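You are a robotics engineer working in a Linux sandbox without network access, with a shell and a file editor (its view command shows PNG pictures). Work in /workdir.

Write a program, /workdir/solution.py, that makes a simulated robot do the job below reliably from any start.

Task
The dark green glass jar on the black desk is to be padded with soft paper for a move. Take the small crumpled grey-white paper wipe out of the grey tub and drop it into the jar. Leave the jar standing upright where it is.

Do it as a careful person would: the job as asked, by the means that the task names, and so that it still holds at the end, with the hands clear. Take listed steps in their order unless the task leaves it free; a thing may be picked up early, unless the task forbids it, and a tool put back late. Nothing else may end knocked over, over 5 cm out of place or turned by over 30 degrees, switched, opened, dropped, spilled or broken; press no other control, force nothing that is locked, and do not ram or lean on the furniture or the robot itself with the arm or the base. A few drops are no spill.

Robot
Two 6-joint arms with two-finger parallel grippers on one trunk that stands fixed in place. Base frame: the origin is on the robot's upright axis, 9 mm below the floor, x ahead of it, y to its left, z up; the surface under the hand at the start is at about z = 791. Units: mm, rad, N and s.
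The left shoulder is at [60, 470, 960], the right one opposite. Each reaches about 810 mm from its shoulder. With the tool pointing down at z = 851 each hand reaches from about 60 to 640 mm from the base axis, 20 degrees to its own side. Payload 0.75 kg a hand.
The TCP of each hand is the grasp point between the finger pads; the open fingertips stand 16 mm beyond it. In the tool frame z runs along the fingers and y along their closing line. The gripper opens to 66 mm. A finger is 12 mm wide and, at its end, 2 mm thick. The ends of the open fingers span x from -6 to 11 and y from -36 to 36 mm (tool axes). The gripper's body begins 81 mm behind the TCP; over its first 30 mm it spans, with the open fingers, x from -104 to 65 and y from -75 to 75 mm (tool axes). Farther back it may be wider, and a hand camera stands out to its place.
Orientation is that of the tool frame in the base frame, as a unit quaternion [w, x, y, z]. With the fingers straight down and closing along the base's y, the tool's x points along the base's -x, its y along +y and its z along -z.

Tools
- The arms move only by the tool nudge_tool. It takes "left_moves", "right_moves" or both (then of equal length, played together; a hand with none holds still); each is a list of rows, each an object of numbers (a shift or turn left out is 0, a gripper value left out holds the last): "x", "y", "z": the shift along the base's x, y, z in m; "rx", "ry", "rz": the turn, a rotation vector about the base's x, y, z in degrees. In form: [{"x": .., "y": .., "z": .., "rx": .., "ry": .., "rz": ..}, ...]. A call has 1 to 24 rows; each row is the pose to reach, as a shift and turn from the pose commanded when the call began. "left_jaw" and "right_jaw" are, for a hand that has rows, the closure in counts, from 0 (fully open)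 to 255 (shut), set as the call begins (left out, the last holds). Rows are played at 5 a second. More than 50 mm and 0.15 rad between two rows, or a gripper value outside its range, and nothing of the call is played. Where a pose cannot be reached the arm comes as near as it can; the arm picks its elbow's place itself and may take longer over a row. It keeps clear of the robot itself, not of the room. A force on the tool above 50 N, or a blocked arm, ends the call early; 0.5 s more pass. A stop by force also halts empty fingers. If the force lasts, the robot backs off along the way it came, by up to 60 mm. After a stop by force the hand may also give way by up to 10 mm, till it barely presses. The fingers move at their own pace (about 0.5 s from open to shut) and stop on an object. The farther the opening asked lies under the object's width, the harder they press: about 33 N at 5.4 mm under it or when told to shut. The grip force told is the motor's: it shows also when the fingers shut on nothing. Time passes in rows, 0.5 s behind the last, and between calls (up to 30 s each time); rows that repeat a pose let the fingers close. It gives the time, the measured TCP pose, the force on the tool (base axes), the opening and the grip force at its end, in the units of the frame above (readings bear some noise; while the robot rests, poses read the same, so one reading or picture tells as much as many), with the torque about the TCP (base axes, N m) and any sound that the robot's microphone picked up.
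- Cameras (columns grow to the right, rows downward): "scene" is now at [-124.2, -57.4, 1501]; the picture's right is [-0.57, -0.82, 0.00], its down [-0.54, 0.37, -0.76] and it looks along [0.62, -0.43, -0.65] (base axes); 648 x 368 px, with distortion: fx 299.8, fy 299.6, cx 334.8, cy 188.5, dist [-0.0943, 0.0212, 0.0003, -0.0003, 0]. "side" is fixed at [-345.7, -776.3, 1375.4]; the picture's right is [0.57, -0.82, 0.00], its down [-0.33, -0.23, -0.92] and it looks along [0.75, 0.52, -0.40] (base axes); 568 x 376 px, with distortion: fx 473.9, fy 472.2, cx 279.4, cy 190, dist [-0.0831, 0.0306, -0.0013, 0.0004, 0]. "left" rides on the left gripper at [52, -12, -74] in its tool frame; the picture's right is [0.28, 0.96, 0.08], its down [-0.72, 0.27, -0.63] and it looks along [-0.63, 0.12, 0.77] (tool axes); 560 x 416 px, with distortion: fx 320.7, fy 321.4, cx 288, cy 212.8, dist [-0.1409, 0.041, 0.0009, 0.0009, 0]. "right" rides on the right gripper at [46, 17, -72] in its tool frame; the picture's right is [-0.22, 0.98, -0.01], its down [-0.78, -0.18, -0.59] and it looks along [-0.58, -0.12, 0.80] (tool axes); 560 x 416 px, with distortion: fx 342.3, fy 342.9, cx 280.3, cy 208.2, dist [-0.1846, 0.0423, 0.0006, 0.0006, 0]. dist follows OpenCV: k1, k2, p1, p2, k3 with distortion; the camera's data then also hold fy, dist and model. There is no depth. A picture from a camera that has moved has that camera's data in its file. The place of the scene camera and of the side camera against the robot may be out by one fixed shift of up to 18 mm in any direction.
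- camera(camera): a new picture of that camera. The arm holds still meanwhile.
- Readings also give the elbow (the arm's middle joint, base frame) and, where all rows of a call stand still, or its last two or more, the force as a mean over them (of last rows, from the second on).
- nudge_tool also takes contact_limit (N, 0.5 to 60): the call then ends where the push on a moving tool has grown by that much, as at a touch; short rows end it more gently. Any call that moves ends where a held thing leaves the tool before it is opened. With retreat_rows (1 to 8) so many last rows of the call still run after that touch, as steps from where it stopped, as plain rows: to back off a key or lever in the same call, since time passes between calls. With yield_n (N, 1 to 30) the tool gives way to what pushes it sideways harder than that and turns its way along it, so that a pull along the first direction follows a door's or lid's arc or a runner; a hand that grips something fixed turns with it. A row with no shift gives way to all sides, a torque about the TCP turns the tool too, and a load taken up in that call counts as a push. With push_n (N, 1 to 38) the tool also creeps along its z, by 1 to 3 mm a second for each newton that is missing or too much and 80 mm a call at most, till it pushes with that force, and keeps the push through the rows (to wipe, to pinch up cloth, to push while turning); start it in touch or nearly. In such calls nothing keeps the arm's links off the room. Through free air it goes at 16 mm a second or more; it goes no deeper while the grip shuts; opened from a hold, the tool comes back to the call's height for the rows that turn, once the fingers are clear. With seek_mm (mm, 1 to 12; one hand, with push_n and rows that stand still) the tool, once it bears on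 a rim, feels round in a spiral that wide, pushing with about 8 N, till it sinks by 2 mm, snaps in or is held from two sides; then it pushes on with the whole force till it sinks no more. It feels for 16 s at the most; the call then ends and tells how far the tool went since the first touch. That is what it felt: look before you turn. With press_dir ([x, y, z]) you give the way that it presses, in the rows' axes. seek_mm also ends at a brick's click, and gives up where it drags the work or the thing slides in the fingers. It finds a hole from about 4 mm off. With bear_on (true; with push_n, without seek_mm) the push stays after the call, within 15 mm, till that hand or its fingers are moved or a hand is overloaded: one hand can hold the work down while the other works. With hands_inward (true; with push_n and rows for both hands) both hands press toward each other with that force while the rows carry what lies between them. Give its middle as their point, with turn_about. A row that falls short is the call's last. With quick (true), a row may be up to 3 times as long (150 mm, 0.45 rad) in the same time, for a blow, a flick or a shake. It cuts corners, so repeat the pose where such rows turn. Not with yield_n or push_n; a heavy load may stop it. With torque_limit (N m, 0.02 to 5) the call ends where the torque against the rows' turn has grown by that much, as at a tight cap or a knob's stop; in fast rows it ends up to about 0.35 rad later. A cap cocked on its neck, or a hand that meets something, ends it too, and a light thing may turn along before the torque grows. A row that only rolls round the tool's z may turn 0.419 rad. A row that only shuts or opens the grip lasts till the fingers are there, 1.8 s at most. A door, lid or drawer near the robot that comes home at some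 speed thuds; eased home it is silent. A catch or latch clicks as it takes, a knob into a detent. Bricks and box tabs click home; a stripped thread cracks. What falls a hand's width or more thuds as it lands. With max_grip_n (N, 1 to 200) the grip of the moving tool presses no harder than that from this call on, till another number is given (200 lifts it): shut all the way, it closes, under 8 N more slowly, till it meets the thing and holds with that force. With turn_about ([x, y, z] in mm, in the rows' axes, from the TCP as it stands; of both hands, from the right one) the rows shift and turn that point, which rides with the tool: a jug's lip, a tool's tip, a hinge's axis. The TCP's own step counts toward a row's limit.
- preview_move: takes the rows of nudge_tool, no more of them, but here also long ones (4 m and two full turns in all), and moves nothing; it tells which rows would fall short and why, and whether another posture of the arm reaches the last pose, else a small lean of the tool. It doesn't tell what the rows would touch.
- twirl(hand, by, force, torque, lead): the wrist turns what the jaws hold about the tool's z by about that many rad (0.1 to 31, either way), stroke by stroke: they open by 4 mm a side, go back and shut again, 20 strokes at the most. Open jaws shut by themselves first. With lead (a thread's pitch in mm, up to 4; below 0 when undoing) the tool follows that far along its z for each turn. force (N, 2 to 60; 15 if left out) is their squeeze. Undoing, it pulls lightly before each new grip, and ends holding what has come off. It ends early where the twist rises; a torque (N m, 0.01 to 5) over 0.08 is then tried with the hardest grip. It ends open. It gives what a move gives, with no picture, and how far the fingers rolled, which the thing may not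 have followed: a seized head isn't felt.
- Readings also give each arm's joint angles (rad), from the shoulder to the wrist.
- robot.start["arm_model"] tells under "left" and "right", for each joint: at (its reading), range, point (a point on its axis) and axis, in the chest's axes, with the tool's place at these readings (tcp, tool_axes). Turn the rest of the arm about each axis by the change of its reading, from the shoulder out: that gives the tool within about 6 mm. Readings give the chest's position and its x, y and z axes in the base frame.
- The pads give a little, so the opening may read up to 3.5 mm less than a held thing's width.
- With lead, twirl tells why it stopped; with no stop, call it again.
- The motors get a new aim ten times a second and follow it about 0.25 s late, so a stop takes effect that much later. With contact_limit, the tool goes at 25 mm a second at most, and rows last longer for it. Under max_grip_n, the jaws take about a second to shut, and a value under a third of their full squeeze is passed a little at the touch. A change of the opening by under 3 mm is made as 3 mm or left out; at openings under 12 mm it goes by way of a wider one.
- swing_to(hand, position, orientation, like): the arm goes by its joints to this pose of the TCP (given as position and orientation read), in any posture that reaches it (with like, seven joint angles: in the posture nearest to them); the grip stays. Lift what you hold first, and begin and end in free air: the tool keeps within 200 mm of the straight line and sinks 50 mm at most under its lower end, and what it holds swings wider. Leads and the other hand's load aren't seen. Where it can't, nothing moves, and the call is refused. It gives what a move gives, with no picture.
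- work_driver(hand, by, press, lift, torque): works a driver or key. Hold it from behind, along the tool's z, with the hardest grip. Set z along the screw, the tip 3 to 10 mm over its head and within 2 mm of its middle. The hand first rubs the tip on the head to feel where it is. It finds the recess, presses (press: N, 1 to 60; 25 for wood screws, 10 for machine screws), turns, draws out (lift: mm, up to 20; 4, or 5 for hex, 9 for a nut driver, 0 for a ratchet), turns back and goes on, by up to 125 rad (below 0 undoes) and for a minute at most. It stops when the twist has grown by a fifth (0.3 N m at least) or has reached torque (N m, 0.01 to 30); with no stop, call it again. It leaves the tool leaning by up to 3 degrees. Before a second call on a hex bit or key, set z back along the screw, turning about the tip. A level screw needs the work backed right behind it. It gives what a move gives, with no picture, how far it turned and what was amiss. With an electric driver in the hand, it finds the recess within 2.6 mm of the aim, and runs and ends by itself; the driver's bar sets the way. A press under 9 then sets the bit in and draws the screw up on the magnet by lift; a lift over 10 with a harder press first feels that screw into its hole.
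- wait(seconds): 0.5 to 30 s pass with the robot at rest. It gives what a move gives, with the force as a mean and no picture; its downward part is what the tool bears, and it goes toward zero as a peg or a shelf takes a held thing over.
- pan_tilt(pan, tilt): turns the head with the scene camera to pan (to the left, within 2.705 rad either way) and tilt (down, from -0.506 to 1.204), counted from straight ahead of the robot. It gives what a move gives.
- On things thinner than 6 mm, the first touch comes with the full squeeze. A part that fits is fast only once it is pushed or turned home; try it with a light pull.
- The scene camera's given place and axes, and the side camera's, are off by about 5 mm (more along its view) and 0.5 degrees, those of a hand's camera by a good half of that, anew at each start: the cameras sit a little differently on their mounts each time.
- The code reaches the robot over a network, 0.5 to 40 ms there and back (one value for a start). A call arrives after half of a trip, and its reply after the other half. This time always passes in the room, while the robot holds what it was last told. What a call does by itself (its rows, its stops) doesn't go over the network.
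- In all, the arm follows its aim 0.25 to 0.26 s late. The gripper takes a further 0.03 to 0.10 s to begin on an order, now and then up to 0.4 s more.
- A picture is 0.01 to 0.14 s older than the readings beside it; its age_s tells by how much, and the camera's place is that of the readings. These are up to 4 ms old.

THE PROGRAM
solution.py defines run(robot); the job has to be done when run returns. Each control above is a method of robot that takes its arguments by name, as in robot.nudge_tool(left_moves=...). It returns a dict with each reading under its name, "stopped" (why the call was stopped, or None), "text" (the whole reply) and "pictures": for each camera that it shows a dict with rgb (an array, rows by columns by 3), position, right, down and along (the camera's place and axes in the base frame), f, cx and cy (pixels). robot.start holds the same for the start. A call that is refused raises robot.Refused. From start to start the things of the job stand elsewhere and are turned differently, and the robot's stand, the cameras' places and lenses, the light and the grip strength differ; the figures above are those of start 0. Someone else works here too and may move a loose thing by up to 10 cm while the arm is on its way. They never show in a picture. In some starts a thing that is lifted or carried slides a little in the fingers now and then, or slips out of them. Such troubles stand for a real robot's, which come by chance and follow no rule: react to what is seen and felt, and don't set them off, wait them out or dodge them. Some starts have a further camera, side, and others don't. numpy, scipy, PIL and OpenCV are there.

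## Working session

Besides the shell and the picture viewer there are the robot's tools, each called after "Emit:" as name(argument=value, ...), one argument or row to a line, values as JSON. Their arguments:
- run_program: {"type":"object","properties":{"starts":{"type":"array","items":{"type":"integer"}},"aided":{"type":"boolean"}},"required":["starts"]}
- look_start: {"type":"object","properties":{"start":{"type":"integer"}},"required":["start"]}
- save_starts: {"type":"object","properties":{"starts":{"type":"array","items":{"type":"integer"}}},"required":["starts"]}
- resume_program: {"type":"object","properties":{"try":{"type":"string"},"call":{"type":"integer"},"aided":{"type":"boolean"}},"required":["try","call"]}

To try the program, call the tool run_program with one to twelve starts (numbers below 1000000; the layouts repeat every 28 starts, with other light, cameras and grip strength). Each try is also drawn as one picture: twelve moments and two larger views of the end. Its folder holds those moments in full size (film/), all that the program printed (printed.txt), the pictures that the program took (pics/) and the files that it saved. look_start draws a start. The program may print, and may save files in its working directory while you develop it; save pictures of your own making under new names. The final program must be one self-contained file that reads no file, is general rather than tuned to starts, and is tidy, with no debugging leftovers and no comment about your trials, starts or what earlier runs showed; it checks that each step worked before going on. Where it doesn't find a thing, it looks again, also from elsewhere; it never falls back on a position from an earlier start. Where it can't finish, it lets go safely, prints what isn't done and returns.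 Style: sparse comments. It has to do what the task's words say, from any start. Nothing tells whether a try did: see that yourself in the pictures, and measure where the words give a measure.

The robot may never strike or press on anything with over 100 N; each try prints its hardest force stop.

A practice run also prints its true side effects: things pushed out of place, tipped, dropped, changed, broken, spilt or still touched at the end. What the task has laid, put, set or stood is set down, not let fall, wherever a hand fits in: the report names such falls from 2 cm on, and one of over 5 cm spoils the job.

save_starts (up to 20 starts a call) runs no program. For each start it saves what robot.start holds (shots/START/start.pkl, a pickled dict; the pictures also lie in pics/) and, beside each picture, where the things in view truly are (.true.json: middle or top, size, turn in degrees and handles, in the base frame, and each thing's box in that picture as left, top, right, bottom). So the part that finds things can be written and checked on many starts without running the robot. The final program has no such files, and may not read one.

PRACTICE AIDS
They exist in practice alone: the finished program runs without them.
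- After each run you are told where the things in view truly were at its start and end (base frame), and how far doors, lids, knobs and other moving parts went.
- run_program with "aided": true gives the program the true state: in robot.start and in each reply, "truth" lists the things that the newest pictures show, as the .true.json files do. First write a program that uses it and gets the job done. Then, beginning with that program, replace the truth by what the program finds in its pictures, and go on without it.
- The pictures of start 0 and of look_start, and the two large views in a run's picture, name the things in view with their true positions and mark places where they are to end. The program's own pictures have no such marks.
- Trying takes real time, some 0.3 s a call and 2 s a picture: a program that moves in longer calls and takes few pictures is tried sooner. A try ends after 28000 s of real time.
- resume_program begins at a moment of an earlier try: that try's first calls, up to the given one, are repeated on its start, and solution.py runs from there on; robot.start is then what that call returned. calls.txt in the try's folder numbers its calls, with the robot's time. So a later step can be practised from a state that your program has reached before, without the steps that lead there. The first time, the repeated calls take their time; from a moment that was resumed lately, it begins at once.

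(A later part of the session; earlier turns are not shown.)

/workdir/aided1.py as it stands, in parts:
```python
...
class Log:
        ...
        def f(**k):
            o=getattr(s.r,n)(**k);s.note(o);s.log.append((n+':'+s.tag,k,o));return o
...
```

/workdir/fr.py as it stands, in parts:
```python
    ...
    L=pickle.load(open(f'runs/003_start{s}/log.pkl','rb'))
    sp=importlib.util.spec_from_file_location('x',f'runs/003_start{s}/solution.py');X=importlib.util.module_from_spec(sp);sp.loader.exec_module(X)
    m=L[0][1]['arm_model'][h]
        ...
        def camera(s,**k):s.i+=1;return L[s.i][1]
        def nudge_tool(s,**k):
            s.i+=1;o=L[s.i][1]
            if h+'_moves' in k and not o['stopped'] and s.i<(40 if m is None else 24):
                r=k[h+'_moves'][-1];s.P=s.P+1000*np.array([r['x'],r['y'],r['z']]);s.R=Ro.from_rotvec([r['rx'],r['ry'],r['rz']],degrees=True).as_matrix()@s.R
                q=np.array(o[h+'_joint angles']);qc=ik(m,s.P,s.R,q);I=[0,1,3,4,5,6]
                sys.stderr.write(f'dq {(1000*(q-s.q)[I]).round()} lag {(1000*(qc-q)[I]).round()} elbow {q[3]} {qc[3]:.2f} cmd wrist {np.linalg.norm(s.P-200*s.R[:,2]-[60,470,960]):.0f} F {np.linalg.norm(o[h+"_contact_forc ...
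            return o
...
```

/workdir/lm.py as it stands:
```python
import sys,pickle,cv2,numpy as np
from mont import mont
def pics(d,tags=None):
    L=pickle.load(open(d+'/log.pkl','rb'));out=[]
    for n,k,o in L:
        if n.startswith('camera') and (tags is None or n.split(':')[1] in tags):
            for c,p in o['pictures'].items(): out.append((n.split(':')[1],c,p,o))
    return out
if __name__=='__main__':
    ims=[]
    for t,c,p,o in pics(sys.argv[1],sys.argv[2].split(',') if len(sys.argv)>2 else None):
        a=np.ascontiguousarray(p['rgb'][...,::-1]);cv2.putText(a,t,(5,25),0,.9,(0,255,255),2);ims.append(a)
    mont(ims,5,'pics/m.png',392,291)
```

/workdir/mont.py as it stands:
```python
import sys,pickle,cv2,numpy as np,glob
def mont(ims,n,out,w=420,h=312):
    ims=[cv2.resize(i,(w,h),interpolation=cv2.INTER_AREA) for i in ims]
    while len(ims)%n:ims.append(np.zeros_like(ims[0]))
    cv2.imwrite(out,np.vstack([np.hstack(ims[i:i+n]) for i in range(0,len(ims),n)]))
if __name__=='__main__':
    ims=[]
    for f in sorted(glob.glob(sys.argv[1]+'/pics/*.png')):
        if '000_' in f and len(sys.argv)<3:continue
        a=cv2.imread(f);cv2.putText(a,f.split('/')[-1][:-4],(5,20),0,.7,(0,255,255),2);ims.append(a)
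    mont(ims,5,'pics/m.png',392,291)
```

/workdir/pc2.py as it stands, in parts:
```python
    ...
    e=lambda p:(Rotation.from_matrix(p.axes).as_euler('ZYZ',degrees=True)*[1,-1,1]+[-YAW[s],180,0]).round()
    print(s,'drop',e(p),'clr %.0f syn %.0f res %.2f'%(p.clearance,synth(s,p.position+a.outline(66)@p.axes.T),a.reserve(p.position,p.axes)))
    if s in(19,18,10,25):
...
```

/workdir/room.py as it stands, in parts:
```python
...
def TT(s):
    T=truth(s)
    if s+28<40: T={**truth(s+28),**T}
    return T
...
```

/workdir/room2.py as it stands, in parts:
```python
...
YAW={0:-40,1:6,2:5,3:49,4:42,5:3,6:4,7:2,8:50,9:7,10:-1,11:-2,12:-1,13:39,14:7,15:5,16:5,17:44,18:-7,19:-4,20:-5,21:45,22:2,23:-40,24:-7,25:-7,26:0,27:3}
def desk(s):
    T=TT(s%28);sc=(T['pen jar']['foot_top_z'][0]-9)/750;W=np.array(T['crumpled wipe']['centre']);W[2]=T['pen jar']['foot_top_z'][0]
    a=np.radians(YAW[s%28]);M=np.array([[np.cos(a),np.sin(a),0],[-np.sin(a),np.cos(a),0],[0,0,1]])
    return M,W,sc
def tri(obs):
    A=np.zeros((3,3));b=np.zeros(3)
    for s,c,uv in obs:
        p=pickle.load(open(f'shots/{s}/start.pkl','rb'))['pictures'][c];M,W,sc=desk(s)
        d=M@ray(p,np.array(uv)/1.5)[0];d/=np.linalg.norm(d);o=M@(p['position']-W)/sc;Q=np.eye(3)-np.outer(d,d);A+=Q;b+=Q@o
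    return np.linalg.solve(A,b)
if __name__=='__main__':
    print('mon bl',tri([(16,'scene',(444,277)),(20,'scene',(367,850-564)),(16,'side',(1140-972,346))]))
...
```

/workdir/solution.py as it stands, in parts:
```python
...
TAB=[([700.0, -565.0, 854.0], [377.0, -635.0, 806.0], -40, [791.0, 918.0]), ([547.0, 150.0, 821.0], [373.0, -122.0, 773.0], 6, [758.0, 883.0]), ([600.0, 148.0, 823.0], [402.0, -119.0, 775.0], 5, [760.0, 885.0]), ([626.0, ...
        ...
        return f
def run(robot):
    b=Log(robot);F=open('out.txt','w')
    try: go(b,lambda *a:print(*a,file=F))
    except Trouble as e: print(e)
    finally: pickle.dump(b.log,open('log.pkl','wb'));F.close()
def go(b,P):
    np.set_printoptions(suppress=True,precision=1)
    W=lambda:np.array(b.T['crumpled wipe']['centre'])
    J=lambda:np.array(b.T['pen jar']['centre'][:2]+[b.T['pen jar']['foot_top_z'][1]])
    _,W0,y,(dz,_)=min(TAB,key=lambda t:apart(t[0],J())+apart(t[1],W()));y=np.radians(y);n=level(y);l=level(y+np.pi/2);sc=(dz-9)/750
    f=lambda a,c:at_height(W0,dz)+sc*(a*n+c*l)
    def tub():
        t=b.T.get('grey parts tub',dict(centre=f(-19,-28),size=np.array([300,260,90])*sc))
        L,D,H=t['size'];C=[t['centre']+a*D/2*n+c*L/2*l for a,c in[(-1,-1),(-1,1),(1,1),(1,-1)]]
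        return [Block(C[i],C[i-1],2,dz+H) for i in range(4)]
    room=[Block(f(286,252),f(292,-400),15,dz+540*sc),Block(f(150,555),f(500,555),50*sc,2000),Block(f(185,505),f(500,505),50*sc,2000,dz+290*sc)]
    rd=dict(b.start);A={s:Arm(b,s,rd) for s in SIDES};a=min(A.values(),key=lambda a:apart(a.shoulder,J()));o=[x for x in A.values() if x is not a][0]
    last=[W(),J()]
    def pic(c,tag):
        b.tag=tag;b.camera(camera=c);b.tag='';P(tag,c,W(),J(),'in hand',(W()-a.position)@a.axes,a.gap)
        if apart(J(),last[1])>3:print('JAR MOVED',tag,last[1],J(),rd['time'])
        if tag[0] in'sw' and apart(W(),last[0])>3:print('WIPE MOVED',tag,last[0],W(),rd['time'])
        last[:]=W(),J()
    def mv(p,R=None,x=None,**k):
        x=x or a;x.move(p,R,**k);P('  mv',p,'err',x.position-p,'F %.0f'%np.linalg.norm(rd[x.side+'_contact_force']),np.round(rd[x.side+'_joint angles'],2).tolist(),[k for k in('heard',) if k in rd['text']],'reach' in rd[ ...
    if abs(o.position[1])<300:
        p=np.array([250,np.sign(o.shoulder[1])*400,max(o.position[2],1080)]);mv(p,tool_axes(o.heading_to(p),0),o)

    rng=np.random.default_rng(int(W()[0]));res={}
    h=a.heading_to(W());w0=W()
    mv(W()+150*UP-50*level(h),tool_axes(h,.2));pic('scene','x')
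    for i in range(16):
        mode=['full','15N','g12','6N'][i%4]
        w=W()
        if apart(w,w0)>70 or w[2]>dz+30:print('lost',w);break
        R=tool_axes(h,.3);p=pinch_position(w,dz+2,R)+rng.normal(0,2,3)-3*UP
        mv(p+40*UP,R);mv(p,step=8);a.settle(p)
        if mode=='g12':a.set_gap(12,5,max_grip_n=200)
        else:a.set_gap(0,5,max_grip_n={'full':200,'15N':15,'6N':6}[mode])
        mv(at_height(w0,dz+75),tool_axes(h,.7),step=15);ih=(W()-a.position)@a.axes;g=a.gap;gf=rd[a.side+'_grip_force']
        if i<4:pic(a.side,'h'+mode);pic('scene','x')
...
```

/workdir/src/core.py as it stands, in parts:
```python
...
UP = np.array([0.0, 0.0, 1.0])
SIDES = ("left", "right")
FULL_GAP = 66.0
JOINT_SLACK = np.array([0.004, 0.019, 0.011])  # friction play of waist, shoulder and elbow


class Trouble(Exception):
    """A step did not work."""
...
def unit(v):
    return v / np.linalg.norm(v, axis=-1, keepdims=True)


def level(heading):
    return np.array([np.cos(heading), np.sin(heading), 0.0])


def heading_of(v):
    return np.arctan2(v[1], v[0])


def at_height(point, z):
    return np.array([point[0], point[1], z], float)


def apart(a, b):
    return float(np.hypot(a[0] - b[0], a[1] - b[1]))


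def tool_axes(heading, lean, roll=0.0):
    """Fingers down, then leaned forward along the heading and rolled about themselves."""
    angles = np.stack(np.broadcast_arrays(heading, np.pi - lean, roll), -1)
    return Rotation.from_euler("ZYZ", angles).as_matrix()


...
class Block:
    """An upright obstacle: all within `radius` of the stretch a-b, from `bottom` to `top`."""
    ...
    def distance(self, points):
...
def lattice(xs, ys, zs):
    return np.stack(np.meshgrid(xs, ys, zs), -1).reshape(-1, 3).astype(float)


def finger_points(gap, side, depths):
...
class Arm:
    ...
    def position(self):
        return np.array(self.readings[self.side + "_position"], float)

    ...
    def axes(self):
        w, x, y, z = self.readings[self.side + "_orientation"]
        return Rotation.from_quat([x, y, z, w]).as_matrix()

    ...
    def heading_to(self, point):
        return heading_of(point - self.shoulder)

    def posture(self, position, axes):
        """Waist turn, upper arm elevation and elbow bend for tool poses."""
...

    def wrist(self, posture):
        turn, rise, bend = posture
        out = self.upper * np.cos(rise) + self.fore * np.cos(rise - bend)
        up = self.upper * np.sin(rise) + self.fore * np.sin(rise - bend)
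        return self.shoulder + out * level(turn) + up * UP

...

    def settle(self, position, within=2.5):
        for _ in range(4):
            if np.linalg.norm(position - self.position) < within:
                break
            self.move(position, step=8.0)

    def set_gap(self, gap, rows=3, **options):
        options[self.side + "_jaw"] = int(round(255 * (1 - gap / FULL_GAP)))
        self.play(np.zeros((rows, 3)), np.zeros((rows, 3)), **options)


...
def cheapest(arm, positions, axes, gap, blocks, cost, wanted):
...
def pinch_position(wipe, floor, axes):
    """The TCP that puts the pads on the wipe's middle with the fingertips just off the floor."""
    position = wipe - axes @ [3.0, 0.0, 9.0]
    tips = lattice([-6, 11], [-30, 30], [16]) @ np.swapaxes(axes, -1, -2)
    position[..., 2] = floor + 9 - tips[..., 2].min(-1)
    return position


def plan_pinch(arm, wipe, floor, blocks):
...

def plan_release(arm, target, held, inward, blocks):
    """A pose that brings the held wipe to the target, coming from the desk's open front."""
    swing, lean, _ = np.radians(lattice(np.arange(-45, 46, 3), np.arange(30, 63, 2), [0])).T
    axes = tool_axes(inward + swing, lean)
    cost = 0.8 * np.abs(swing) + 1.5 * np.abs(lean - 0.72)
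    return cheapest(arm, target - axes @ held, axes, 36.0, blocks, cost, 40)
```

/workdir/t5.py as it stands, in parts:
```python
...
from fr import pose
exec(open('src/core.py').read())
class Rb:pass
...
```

```bash
cd /workdir && cat > t6.py <<'E'
from lm import *
import glob
g=lambda a:np.ascontiguousarray(np.clip(a[...,::-1]*2.2,0,255).astype(np.uint8))
ims=[]
for s in (2,4,5,7,10,15,18,20,23,25):
    d=f'runs/004_start{s}'
    P=pics(d,['sj']);Q=pics(d,['d2'])
    for p in (P[3][2],Q[0][2]):ims.append(g(p['rgb'][0:280,160:400]))
mont(ims,8,'pics/m.png',240,280)
from room2 import *
for s in range(28):
    T=TT(s);M,W,sc=desk(s)
    if 'grey parts tub' in T:t=T['grey parts tub'];print(s,np.array(t['size'])/sc,(np.array(t['centre'])-W)@M.T/sc,np.array(T['pen jar']['size'])/sc,T['crumpled wipe'].get('size'))
E
python3 t6.py
```

```text
0 [291.6 253.2  87.3] [-18.8 -28.3  44.1] [ 69.1  67.1 121.8] None
1 [294.4 255.3  88.1] [-19.1 -28.2  44.1] [ 70.1  69.1 124.2] None
2 [293.6 254.7  87.9] [-19.5 -28.4  44.9] [ 70.9  68.9 124.8] None
5 [319.7 277.   96.4] [-20.2 -29.6  49.3] [ 70.1  69.  124.8] None
6 [304.  264.1  91. ] [-19.9 -29.8  45.5] [ 71.   68.8 124.3] None
7 [315.1 272.9  94.3] [-19.9 -30.4  48.8] [ 71.   68.8 125.4] None
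9 [332.6 288.1  99.6] [-17.  -25.7  51.9] [ 69.9  67.8 123.9] None
10 [328.3 284.4  98.8] [-21.5 -24.5  51.6] [ 70.3  68.1 123. ] None
11 [297.1 257.7  88.8] [-19.8 -29.2  43.9] [ 69.1  66.9 121.7] None
12 [288.6 249.3  86.4] [-18.2 -27.8  43.2] [ 69.7  67.7 122.7] None
14 [301.3 260.9  90.6] [-20.  -28.3  44.8] [ 69.9  68.8 123.4] None
15 [293.7 254.6  88.1] [-19.2 -28.8  44.1] [ 70.5  68.5 123.4] None
17 [287.2 248.5  86.2] [-17.5 -27.6  43.1] [ 69.6  67.4 122.6] None
18 [324.8 281.7  97.1] [-16.4 -25.9  50.7] [ 70.1  68.  123. ] None
19 [333.7 288.6  99.8] [-16.5 -25.9  52.6] [ 70.8  68.7 124.5] None
22 [332.1 288.2  99.6] [-15.9 -24.1  51.4] [ 69.6  68.6 123.2] None
23 [291.4 252.3  87. ] [-19.1 -27.5  44. ] [ 70.4  68.4 124.2] None
24 [295.9 256.6  88.5] [-18.3 -28.   44.2] [ 69.8  67.8 122.9] None
25 [285.2 247.5  86.1] [-18.3 -27.2  43. ] [ 69.9  67.8 123.7] None
26 [302.  261.5  90.8] [-19.7 -29.6  45.4] [ 69.1  68.1 122.4] None
27 [287.3 248.9  86.6] [-19.  -26.5  42.8] [ 69.1  68.  122.8] None
```

View /workdir/pics/m.png

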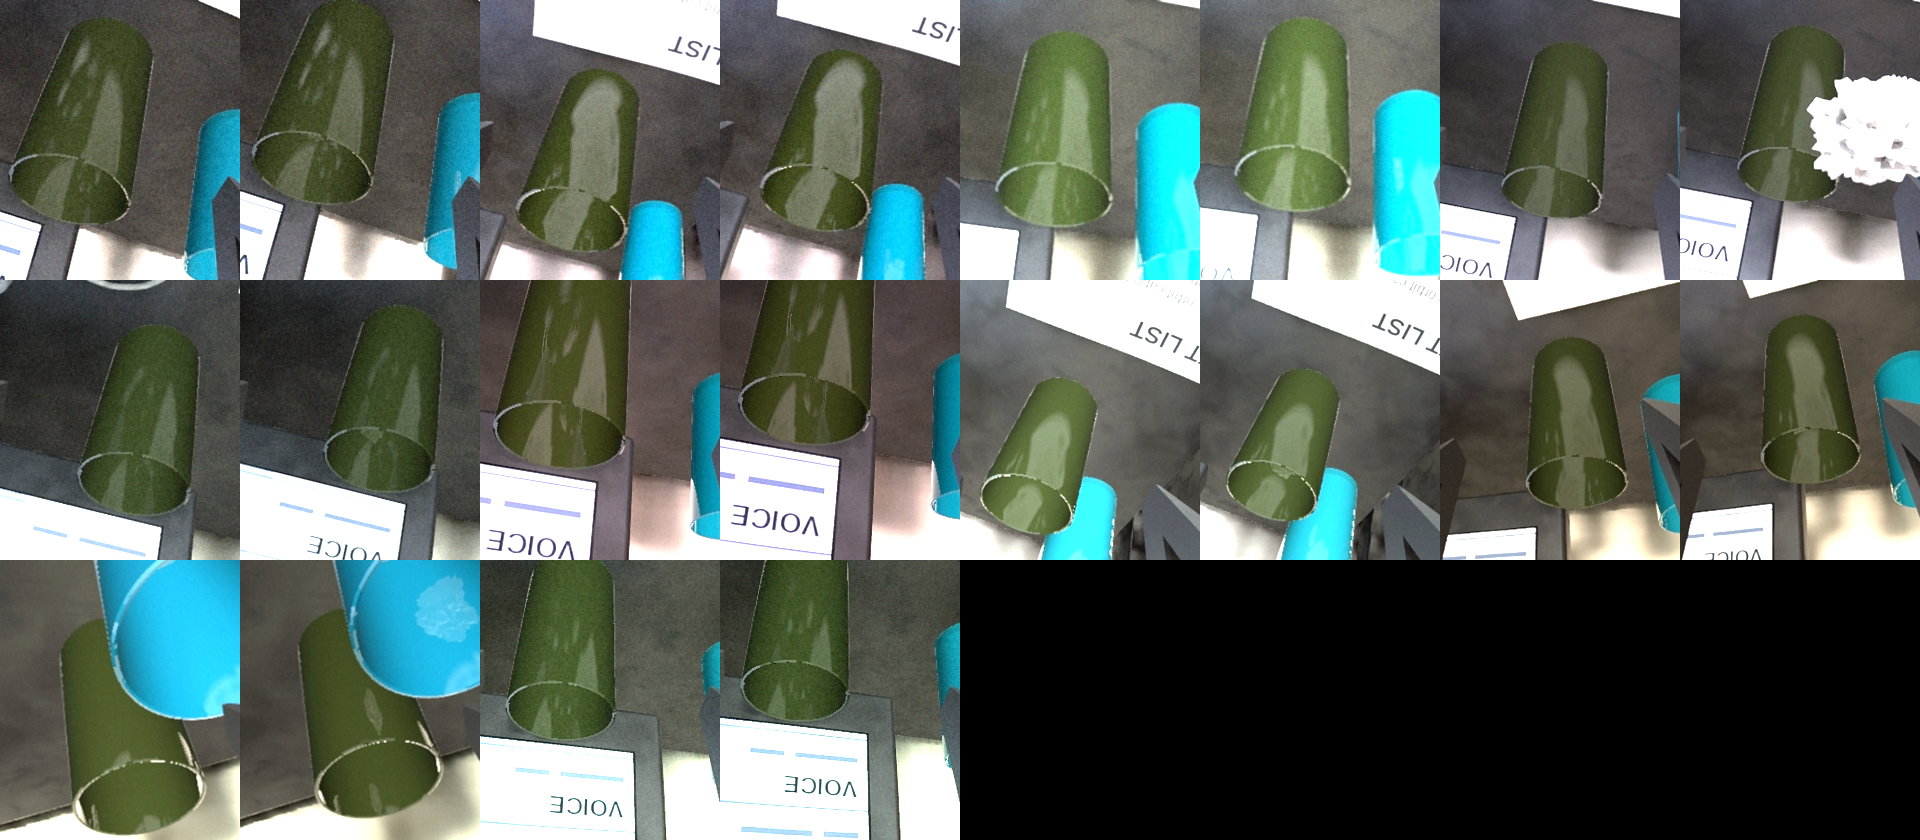

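```bash
cd /workdir && cp src/core.py src/core_old.py && python3 - <<'E'
s=open('src/core.py').read()
a=s.index('    def wrist(self, posture):');b=s.index('    def settle(')
new='''    def elbow_and_wrist(self, posture):
        turn, rise, bend = np.moveaxis(posture, -1, 0)
        elbow = self.shoulder + self.upper * tool_axes(turn, np.pi / 2 + rise)[..., 2]
        return elbow, elbow + self.fore * tool_axes(turn, np.pi / 2 + rise - bend)[..., 2]

    def wrist_angles(self, position, axes):
        turn, rise, bend = np.moveaxis(self.posture(position, axes), -1, 0)
        hand = np.swapaxes(tool_axes(turn, np.pi / 2 + rise - bend), -1, -2) @ axes
        return np.arccos(np.clip(hand[..., 2, 2], -1, 1)), np.arctan2(hand[..., 2, 1], -hand[..., 2, 0])

    def reserve(self, position, axes):
        """Joint travel left at tool poses, in rad; below zero they are out of reach."""
        _, rise, bend = np.moveaxis(self.posture(position, axes), -1, 0)
        pitch, roll = self.wrist_angles(position, axes)
        return np.minimum.reduce([rise - self.lowest - 0.03, (bend - 0.46) / 2, 2.75 - bend,
                                  (pitch - 0.15) / 2, (3.0 - np.abs(roll)) / 3])

    def outline(self, gap):
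        """Points on the gripper, in its own frame."""
        depths = np.linspace(16, -60, 6)
        return np.vstack([
            finger_points(gap, -1, depths), finger_points(gap, 1, depths),
            lattice([-38, -8, 22], np.linspace(-75, 75, 7), [-76, -96]),
            lattice([-104, -80, -56], [-24, 0, 24], [-85, -125]),
            self.camera + lattice([-9, 9], [-9, 9], [-18, 0]) @ self.camera_axes,
            np.linspace(self.camera, [25, self.camera[1], -105], 4)])

    def clearance(self, position, axes, gap, blocks):
        """Least distance of gripper, wrist and forearm from the blocks at tool poses."""
        gripper = position[..., None, :] + self.outline(gap) @ np.swapaxes(axes, -1, -2)
        elbow, wrist = self.elbow_and_wrist(self.posture(position, axes))
        neck = np.linspace(wrist + 70 * axes[..., 2], wrist, 3, axis=-2)
        points = np.concatenate([gripper, neck, np.linspace(wrist, elbow, 8, axis=-2)], axis=-2)
        girth = np.r_[np.zeros(gripper.shape[-2]), 38, 44, 55, np.full(8, 42)]
        return np.min([(block.distance(points) - girth).min(-1) for block in blocks], axis=0)

    def leaned_to_reach(self, position, heading, lean):
        """Tool axes with the least lean, from the given one on, that reach the position."""
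        options = tool_axes(heading, np.arange(lean, max(lean + 0.01, 1.2), 0.02))
        reserve = np.minimum(self.reserve(position, options), 0.05)
        return options[np.argmax(reserve)]

    def path(self, position, axes, step, bulge):
        """Poses from the present one to the goal, rolling the way round that the wrist allows."""
        start, start_axes = self.position, self.axes
        tip = Rotation.align_vectors(axes[:, 2], start_axes[:, 2])[0]
        roll = Rotation.from_matrix((tip.as_matrix() @ start_axes).T @ axes).as_rotvec()[2]
        length = np.linalg.norm(position - start) + 2.5 * np.linalg.norm(bulge)
        paths = []
        for twist in (roll, roll - np.copysign(2 * np.pi, roll)):
            count = int(np.ceil(max(length / step, np.hypot(tip.magnitude() / 0.08, twist / 0.14), 1)))
            share = np.linspace(0, 1, count + 1)[:, None]
            turned = Rotation.from_rotvec(share * tip.as_rotvec()).as_matrix() @ start_axes
            paths.append((start + share * (position - start) + np.sin(np.pi * share) * bulge,
                          turned @ Rotation.from_rotvec(share * twist * UP).as_matrix()))
        return min(paths, key=lambda path: abs(np.unwrap(self.wrist_angles(*path)[1])[-1]))

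    def play(self, positions, axes, **options):
        """Send poses as rows, counted from the first of them."""
        for first in range(0, len(positions) - 1, MAX_ROWS):
            part = slice(first + 1, first + 1 + MAX_ROWS)
            shifts = (positions[part] - positions[first]) / 1000
            turns = Rotation.from_matrix(axes[part] @ axes[first].T).as_rotvec(degrees=True)
            rows = [dict(zip(("x", "y", "z", "rx", "ry", "rz"), row)) for row in np.c_[shifts, turns].tolist()]
            self.readings.update(self.robot.nudge_tool(**{self.side + "_moves": rows}, **options))
            if self.readings["stopped"]:
                self.slack = np.zeros(3)
                raise Trouble(f"the {self.side} arm was {self.readings['stopped']}")

    def move(self, position, axes=None, step=30.0, bulge=np.zeros(3)):
        """Go to a pose, taking up the play of joints that reverse."""
        positions, turned = self.path(position, self.axes if axes is None else axes, step, bulge)
        postures = self.posture(positions, turned)
        slack = [self.slack]
        for change in np.diff(postures, axis=0):
            slack.append(np.clip(slack[-1] + 3 * change, -JOINT_SLACK, JOINT_SLACK))
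        positions += self.elbow_and_wrist(postures + slack)[1] - self.elbow_and_wrist(postures)[1]
        for before, after in zip(positions, positions[1:]):
            after -= (after - before) * max(0, 1 - MAX_STRIDE / max(np.linalg.norm(after - before), 1))
        self.play(positions, turned)
        behind = postures[-1] - self.posture(self.position, self.axes)
        self.slack = np.clip(slack[-1] + behind, -JOINT_SLACK, JOINT_SLACK)

    def travel(self, position, axes, blocks):
        """Go to a pose on an arc that keeps off the blocks."""
        positions, turned = self.path(position, axes, 30.0, np.zeros(3))
        arch = np.sin(np.linspace(0, np.pi, len(positions)))[:, None]

        def risk(bulge):
            way = positions + arch * bulge
            near = np.maximum(40 - self.clearance(way, turned, self.gap, blocks), 0)
            short = np.maximum(-self.reserve(way, turned), 0)
            return np.mean(near ** 2) + 1e4 * np.mean(short) + 0.3 * np.linalg.norm(bulge)

        offsets = [-110, -50, 0, 50, 110]
        self.move(position, axes, bulge=min(lattice(offsets, offsets, [0, 60]), key=risk))

'''
s=s[:a]+new+s[b:]
s=s.replace("        self.play(np.zeros((rows, 3)), np.zeros((rows, 3)), **options)","        self.play(np.zeros((rows + 1, 3)), np.tile(np.eye(3), (rows + 1, 1, 1)), **options)")
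s=s.replace("FULL_GAP = 66.0\n","FULL_GAP = 66.0\nMAX_ROWS = 24\nMAX_STRIDE = 49.0\n")
a=s.index('def plan_release')
s=s[:a]+'''def plan_release(arm, mouth, held, inward, blocks):
    """A pose that holds the wipe over the jar's mouth, rolled over so that the camera looks in."""
    grid = lattice(np.arange(-48, 49, 4), np.arange(24, 61, 3), [-24, -12, 0, 12, 24])
    swing, lean, roll = np.radians(grid).T
    axes = tool_axes(inward + swing, lean, np.pi + roll)
    cost = 0.4 * np.abs(swing) + 1.2 * np.abs(lean - 0.63) + 1.2 * np.abs(roll)
    plans = []
    for height, extra in ((20, 0.0), (30, 0.3), (42, 0.7)):
        positions = mouth + height * UP - axes @ held
        entries = entry_to(positions, inward)
        unwinds = np.abs(arm.wrist_angles(positions, axes)[1] - arm.wrist_angles(entries, axes)[1]) > 2
        barred = np.where(unwinds | (arm.reserve(entries, axes) < 0), np.inf, 0)
        plans.append(cheapest(arm, positions, axes, FULL_GAP, blocks, cost + extra + barred, 35))
    return min(plans, key=lambda plan: plan.cost)


def entry_to(position, inward):
    return position - 110 * level(inward) + 55 * UP
'''
s=s.replace("floor + 9 -","floor + 11 -")
open('src/core.py','w').write(s)
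E
cat > plancheck.py <<'E'
exec(open('src/core.py').read())
from room2 import desk,TT,YAW
import pickle,time
class Rb: pass
GL={17:(235,385),23:(215,375)}
def world(s):
    M,W,sc=desk(s);T=TT(s);f=lambda *p:W+sc*M.T@np.array(p,float)
    t=T.get('grey parts tub',dict(centre=f(-19,-28,45),size=np.array([300,260,90])*sc))
    c=np.array(t['centre']);L,D,H=t['size'];C=[c+M.T@[a*D/2,b*L/2,0] for a,b in[(-1,-1),(-1,1),(1,1),(1,-1)]]
    tub=[Block(C[i],C[i-1],2,W[2]+H) for i in range(4)]
    g=f(*GL.get(s,(270,385)),0)
    room=[Block(f(275,259,0),f(275,-400,0),15,W[2]+540*sc),Block(g,g,36*sc,W[2]+138*sc),
      Block(f(155,506,0),f(155,1000,0),30*sc,W[2]+470*sc,W[2]+285*sc),Block(f(155,506,0),f(450,506,0),30*sc,W[2]+470*sc),Block(f(-45,537,0),f(450,537,0),30*sc,W[2]+150*sc)]
    return f,tub,room
def put(a,p,R):
    x,y,z,w=Rotation.from_matrix(R).as_quat();a.readings[a.side+'_position']=p;a.readings[a.side+'_orientation']=[w,x,y,z]
if __name__=='__main__':
  for s in range(28):
    r=Rb();r.start=pickle.load(open(f'shots/{s}/start.pkl','rb'));T=TT(s);f,tub,room=world(s)
    j=T['pen jar'];J=at_height(j['centre'],j['foot_top_z'][1]);W=np.array(T['crumpled wipe']['centre']);y=np.radians(YAW[s])
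    a=Arm(r,'right' if s in(0,20,23) else 'left',dict(r.start));t=time.time()
    p=plan_release(a,J,np.array([5,0,11.]),y,room+tub);q=plan_pinch(a,W,j['foot_top_z'][0]+2,tub+room)
    e=lambda p:(Rotation.from_matrix(p.axes).as_euler('ZYZ',degrees=True)*[1,-1,1]+[-YAW[s],180,0]).round()
    u=at_height(q.position-50*level(a.heading_to(W)),J[2]+60);put(a,u,a.leaned_to_reach(u,a.heading_to(W),.2));P,R=a.path(entry_to(p.position,y),p.axes,30,np.zeros(3))
    print(s,'drop',e(p),'h %.0f clr %.0f res %.2f'%((p.position+p.axes@[5,0,11]-J)[2],p.clearance,a.reserve(p.position,p.axes)),np.round(a.wrist_angles(p.position,p.axes),1),'route %d %.0f %.2f'%(len(P),a.clearance(P,R,10,room+tub).min(),a.reserve(P,R).min()),'| pick',e(q),q.gap,'clr %.0f'%(q.clearance),q.works,'%.2f'%(time.time()-t))
E
python3 plancheck.py; python3 - <<'E'
import sys;sys.path.insert(0,'/workdir')
import os;os.chdir('/workdir')
from room2 import *
for s in (2,4,5,7,10,15,17,18,20,23,25,26):
    L=pickle.load(open(f'runs/004_start{s}/log.pkl','rb'));M,W,sc=desk(s);G=None
    for n,k,o in L:
        t=o.get('truth') or []
        if isinstance(t,dict):t=t['things']
        for x in t:
            if x['name']=='drinking glass':G=x
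    if G:print(s,(np.array(G['centre'])-W)@M.T/sc,np.array(G['size'])/sc)
E
```

```text
0 drop [ -0.  36. 180.] h 20 clr 62 res 0.16 [ 1.  -2.3] route 23 88 0.30 | pick [13. 10.  0.] 66.0 clr 45 True 0.43
1 drop [  0.  36. 180.] h 20 clr 50 res 0.35 [0.9 2. ] route 18 84 0.06 | pick [-68.  28.  -0.] 66.0 clr 28 True 0.39
2 drop [ -0.  36. 180.] h 20 clr 32 res 0.23 [0.9 2.1] route 18 84 0.06 | pick [-65.  30.   0.] 66.0 clr 23 True 0.27
3 drop [  0.  36. 180.] h 20 clr 53 res 0.25 [0.8 2.3] route 18 81 0.06 | pick [-62.  22.   0.] 66.0 clr 43 True 0.41
4 drop [  0.  36. 180.] h 20 clr 49 res 0.26 [0.8 2.2] route 19 79 0.06 | pick [-63.  35.   0.] 66.0 clr 24 True 0.38
5 drop [ -8.  36. 180.] h 20 clr 26 res 0.26 [0.7 2.1] route 19 72 0.06 | pick [-65.  35.   0.] 66.0 clr 19 True 0.30
6 drop [ -8.  36. 180.] h 20 clr 18 res 0.13 [0.4 2.1] route 19 77 0.17 | pick [-62.  15.  -0.] 66.0 clr 31 True 0.45
7 drop [-12.  39. 180.] h 20 clr 31 res 0.08 [0.3 2. ] route 20 75 0.13 | pick [-60.  10.   0.] 66.0 clr 29 True 0.47
8 drop [ -0.  36. 180.] h 20 clr 46 res 0.09 [1.1 2.3] route 19 83 0.07 | pick [-60.  28.   0.] 66.0 clr 34 True 0.22
9 drop [ -8.  36. 180.] h 20 clr 32 res 0.23 [0.6 2.3] route 19 71 0.05 | pick [-61.  25.   0.] 66.0 clr 44 True 0.34
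10 drop [  0.  45. 180.] h 20 clr 30 res 0.06 [0.8 2. ] route 20 73 0.05 | pick [-67.  45.  -0.] 66.0 clr 12 True 0.15
11 drop [ -0.  36. 180.] h 20 clr 31 res 0.10 [0.8 2.2] route 19 79 0.08 | pick [-54.  28.  -0.] 66.0 clr 19 True 0.22
12 drop [  0.  36. 180.] h 20 clr 61 res 0.28 [0.8 2.1] route 18 83 0.07 | pick [-62.  25.   0.] 66.0 clr 35 True 0.37
13 drop [ 20.  36. 180.] h 20 clr 27 res 0.31 [1.  1.9] route 17 80 0.06 | pick [-64.  22.  -0.] 66.0 clr 42 True 0.44
14 drop [-12.  36. 180.] h 20 clr 27 res 0.06 [0.3 2.2] route 19 76 0.12 | pick [-61.  10.   0.] 66.0 clr 26 True 0.56
15 drop [ -4.  54. 180.] h 20 clr 33 res 0.09 [0.6 2.4] route 22 84 0.05 | pick [-46.  25.   0.] 66.0 clr 28 True 0.12
16 drop [ -4.  51. 180.] h 20 clr 40 res 0.07 [0.6 2.6] route 21 79 0.06 | pick [-27.  42.  -0.] 66.0 clr 18 True 0.10
17 drop [-44.  30. 180.] h 20 clr 9 res 0.21 [ 0.6 -1.8] route 27 13 0.16 | pick [-63.  10.  -0.] 66.0 clr 26 True 0.57
18 drop [ 20.  45. 180.] h 20 clr 23 res 0.07 [1.  1.8] route 19 70 0.06 | pick [-55.  50.  -0.] 66.0 clr 6 True 0.23
19 drop [ 16.  39. 180.] h 20 clr 27 res 0.33 [0.8 1.7] route 18 69 0.07 | pick [-122.    5.    0.] 66.0 clr -100 False 0.42
20 drop [  0.  36. 180.] h 20 clr 48 res 0.16 [ 0.9 -2.5] route 25 86 0.22 | pick [-6. 10.  0.] 66.0 clr 45 True 0.38
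21 drop [  0.  36. 180.] h 20 clr 54 res 0.29 [0.7 2.1] route 18 80 0.16 | pick [-64.  10.   0.] 66.0 clr 36 True 0.46
22 drop [  0.  36. 180.] h 20 clr 20 res 0.25 [0.8 2. ] route 18 78 0.24 | pick [-63.  12.  -0.] 66.0 clr 42 True 0.32
23 drop [-28.  36. 180.] h 20 clr 20 res 0.08 [ 1.  -2.4] route 26 31 0.24 | pick [-44.  10.  -0.] 66.0 clr 37 True 0.40
24 drop [ -4.  39. 180.] h 20 clr 15 res 0.08 [0.8 2.8] route 20 81 0.07 | pick [-51.  25.   0.] 66.0 clr 31 True 0.20
25 drop [  0.  57. 180.] h 20 clr 27 res 0.07 [0.7 1.7] route 21 80 0.07 | pick [-55.  35.   0.] 66.0 clr 10 True 0.12
26 drop [ -40.   36. -156.] h 30 clr 25 res 0.22 [ 0.8 -2.3] route 24 65 0.07 | pick [-62.  33.   0.] 66.0 clr 24 True 0.25
27 drop [ -0.  36. 180.] h 20 clr 34 res 0.23 [0.6 2. ] route 18 79 0.14 | pick [-59.  25.  -0.] 66.0 clr 24 True 0.42
2 [244.5 376.6  63.9] [ 74.9  72.9 126.8]
4 [315.9 416.7  69. ] [ 70.9  69.  137.9]
5 [273.3 361.7  71.2] [ 81.   78.8 142.3]
7 [226.1 404.   64.3] [ 77.7  75.4 127.6]
10 [250.1 393.2  68.1] [ 75.8  73.6 136.2]
15 [292.4 365.6  63.6] [ 78.3  76.4 127.3]
17 [256.3 400.5  67.4] [ 76.2  74.  134.8]
18 [328.3 399.1  66.9] [ 79.9  78.8 133.8]
20 [262.8 382.8  66.2] [ 78.9  76.9 131.5]
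23 [232.7 382.9  63.6] [ 74.3  72.4 127.1]
25 [265.3 355.6  64.6] [ 74.2  72.1 130.2]
26 [292.1 394.7  67.1] [ 73.   71.1 133.2]
```

```bash
cd /workdir && python3 - <<'E'
s=open('src/core.py').read()
s=s.replace('''        return np.min([(block.distance(points) - girth).min(-1) for block in blocks], axis=0)
''','''        sureness = np.clip(2.2 - np.linalg.norm(points - position[..., None, :], axis=-1) / 100, 1, 2)
        return np.min([((block.distance(points) - girth) * sureness).min(-1) for block in blocks], axis=0)
''')
s=s.replace('''    def path(self, position''','''    def pose_to_see(self, target, height, aside=0.0):
        """The most upright pose, so high over the target, that shows it past the fingertips."""
        axes = tool_axes(self.heading_to(target), np.arange(0.05, 0.8, 0.02))
        sight = axes @ ([0.0, 0.0, 30.0] - self.camera)
        lens = axes @ self.camera
        positions = target - lens + sight * (height + lens[:, 2:]) / sight[:, 2:] + aside * axes[..., 1]
        best = np.argmax(np.minimum(self.reserve(positions, axes), 0.07))
        return positions[best], axes[best]

    def path(self, position''')
open('src/core.py','w').write(s)
E
cat > logwrap.py <<'E'

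import pickle
class Log:
    def __init__(s,r):
        s.r=r;s.start=r.start;s.Refused=r.Refused;s.log=[('start',{},r.start)];s.T={};s.note(r.start);s.tag=''
    def note(s,o):
        t=o.get('truth') or []
        if isinstance(t,dict):t=t.get('things',[])
        for x in t:s.T[x['name']]=x
    def __getattr__(s,n):
        def f(**k):
            o=getattr(s.r,n)(**k);s.note(o);s.log.append((n+':'+s.tag,k,dict(o,T=dict(s.T))));return o
        return f
E
cat > mkaided.py <<'E'
import sys
exec(open('plancheck.py').read().split("if __name__")[0])
tabl=[(TT(s)['pen jar']['centre'],TT(s)['crumpled wipe']['centre'],YAW[s],TT(s)['pen jar']['foot_top_z']) for s in range(28)]
open('solution.py','w').write(open('src/core.py').read()+'\nTAB='+repr(tabl)+open('logwrap.py').read()+'''
def run(robot):
    b=Log(robot);F=open('out.txt','w')
    try: go(b,lambda *a:print(*a,file=F))
    except Trouble as e: print(e)
    finally: pickle.dump(b.log,open('log.pkl','wb'));F.close()
def go(b,P):
    np.set_printoptions(suppress=True,precision=1)
    W=lambda:np.array(b.T['crumpled wipe']['centre'])
    J=lambda:np.array(b.T['pen jar']['centre'][:2]+[b.T['pen jar']['foot_top_z'][1]])
    rd=dict(b.start);A={s:Arm(b,s,rd) for s in SIDES}
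    def mv(p,R=None,x=None,blocks=None,**k):
        x=x or a
        if blocks:x.travel(p,R,blocks)
        else:x.move(p,R,**k)
        P('  mv',p,'err',x.position-p,'F %.0f'%np.linalg.norm(rd[x.side+'_contact_force']),np.round(rd[x.side+'_joint angles'],2).tolist(),[k for k in('heard',) if k in rd['text']],'reach' in rd['text'],rd['time'])
    for x in A.values():mv(x.shoulder+[190,0,max(130,x.position[2]-960)],tool_axes(0,0),x,step=40)
    hd=b.start['pictures']['scene']['position'];m=W()-hd
    rd.update(b.pan_tilt(pan=float(heading_of(m))+.08,tilt=.68))
    b.tag='s0';b.camera(camera='scene')
    _,W0,y,(dz,_)=min(TAB,key=lambda t:apart(t[0],J())+apart(t[1],W()));y=np.radians(y);n=level(y);l=level(y+np.pi/2);sc=(dz-9)/750
    dz=b.T['pen jar']['foot_top_z'][0];W0=W()
    f=lambda a,c:at_height(W0,dz)+sc*(a*n+c*l)
    def tub():
        t=b.T.get('grey parts tub',dict(centre=f(-19,-28),size=np.array([300,260,90])*sc))
        L,D,H=t['size'];C=[t['centre']+a*D/2*n+c*L/2*l for a,c in[(-1,-1),(-1,1),(1,1),(1,-1)]]
        return [Block(C[i],C[i-1],2,dz+H) for i in range(4)]
    g=np.array(b.T['drinking glass']['centre']) if 'drinking glass' in b.T else f(250,400)
    room=[Block(f(277,257),f(277,-400),15,dz+540*sc),Block(g,g,38*sc,dz+138*sc),Block(f(155,506),f(155,1000),30*sc,dz+470*sc,dz+285*sc),Block(f(155,506),f(450,506),30*sc,dz+470*sc),Block(f(-45,537),f(450,537),30*sc,dz+150*sc)]
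    a=min(A.values(),key=lambda a:apart(a.shoulder,J()))
    last=[W(),J()]
    def pic(c,tag):
        b.tag=tag;b.camera(camera=c);b.tag='';P(tag,c,W(),J(),'in hand',(W()-a.position)@a.axes,a.gap)
        if apart(J(),last[1])>3:print('JAR MOVED',tag,last[1],J(),rd['time'])
        if tag[0] in'sw' and apart(W(),last[0])>3:print('WIPE MOVED',tag,last[0],W(),rd['time'])
        last[:]=W(),J()
    mv(*a.pose_to_see(W(),max(1000-W()[2],190)),blocks=room);pic(a.side,'w0')
    s=1 if a.side=='right' else -1
    mv(*a.pose_to_see(W(),150,-40*s));pic(a.side,'w1')
    mv(*a.pose_to_see(W(),130,40*s));pic(a.side,'w1')
    pic('scene','s2')
    w=W();q=plan_pinch(a,w,dz+2,tub()+room);P('plan',q.clearance,q.cost);h=a.heading_to(w)
    if not q.works:print('no pinch');return
    d=unit(UP-q.axes[:,2]);mv(q.position+75*d,q.axes);pic(a.side,'w2');mv(q.position+30*d,step=10);a.settle(q.position+30*d);pic(a.side,'w2')
    mv(q.position,step=8);a.settle(q.position);pic(a.side,'w3')
    a.set_gap(0,8,max_grip_n=6.5);pic(a.side,'h0')
    mv(q.position+70*d,step=15);p=at_height(q.position-70*level(h),J()[2]+60);mv(p);pic(a.side,'h1');pic('scene','h1')
    r=plan_release(a,J(),np.array([5,0,11.]),y,room+tub());P('rel',r.clearance)
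    mv(entry_to(r.position,y),r.axes,blocks=room+tub());pic(a.side,'j0')
    mv(r.position-45*n+40*UP,step=15);pic(a.side,'j1')
    mv(r.position-10*n+20*UP,step=10);pic(a.side,'j2')
    mv(r.position+10*UP,step=6);pic(a.side,'j2')
    e=J()+(r.position+r.axes@[5,0,11]-J())[2]*UP-W()
    if np.linalg.norm(e)<30:a.settle(a.position+e)
    pic(a.side,'j3');print('at release',W()-J(),a.gap)
    a.set_gap(66);pic(a.side,'d0')
    mv(r.position-10*n+35*UP,step=10);pic(a.side,'d1');mv(entry_to(r.position,y),step=20);pic(a.side,'d2');print('end',W()-J())
''')
E
python3 mkaided.py
```

```text
(no output)
```

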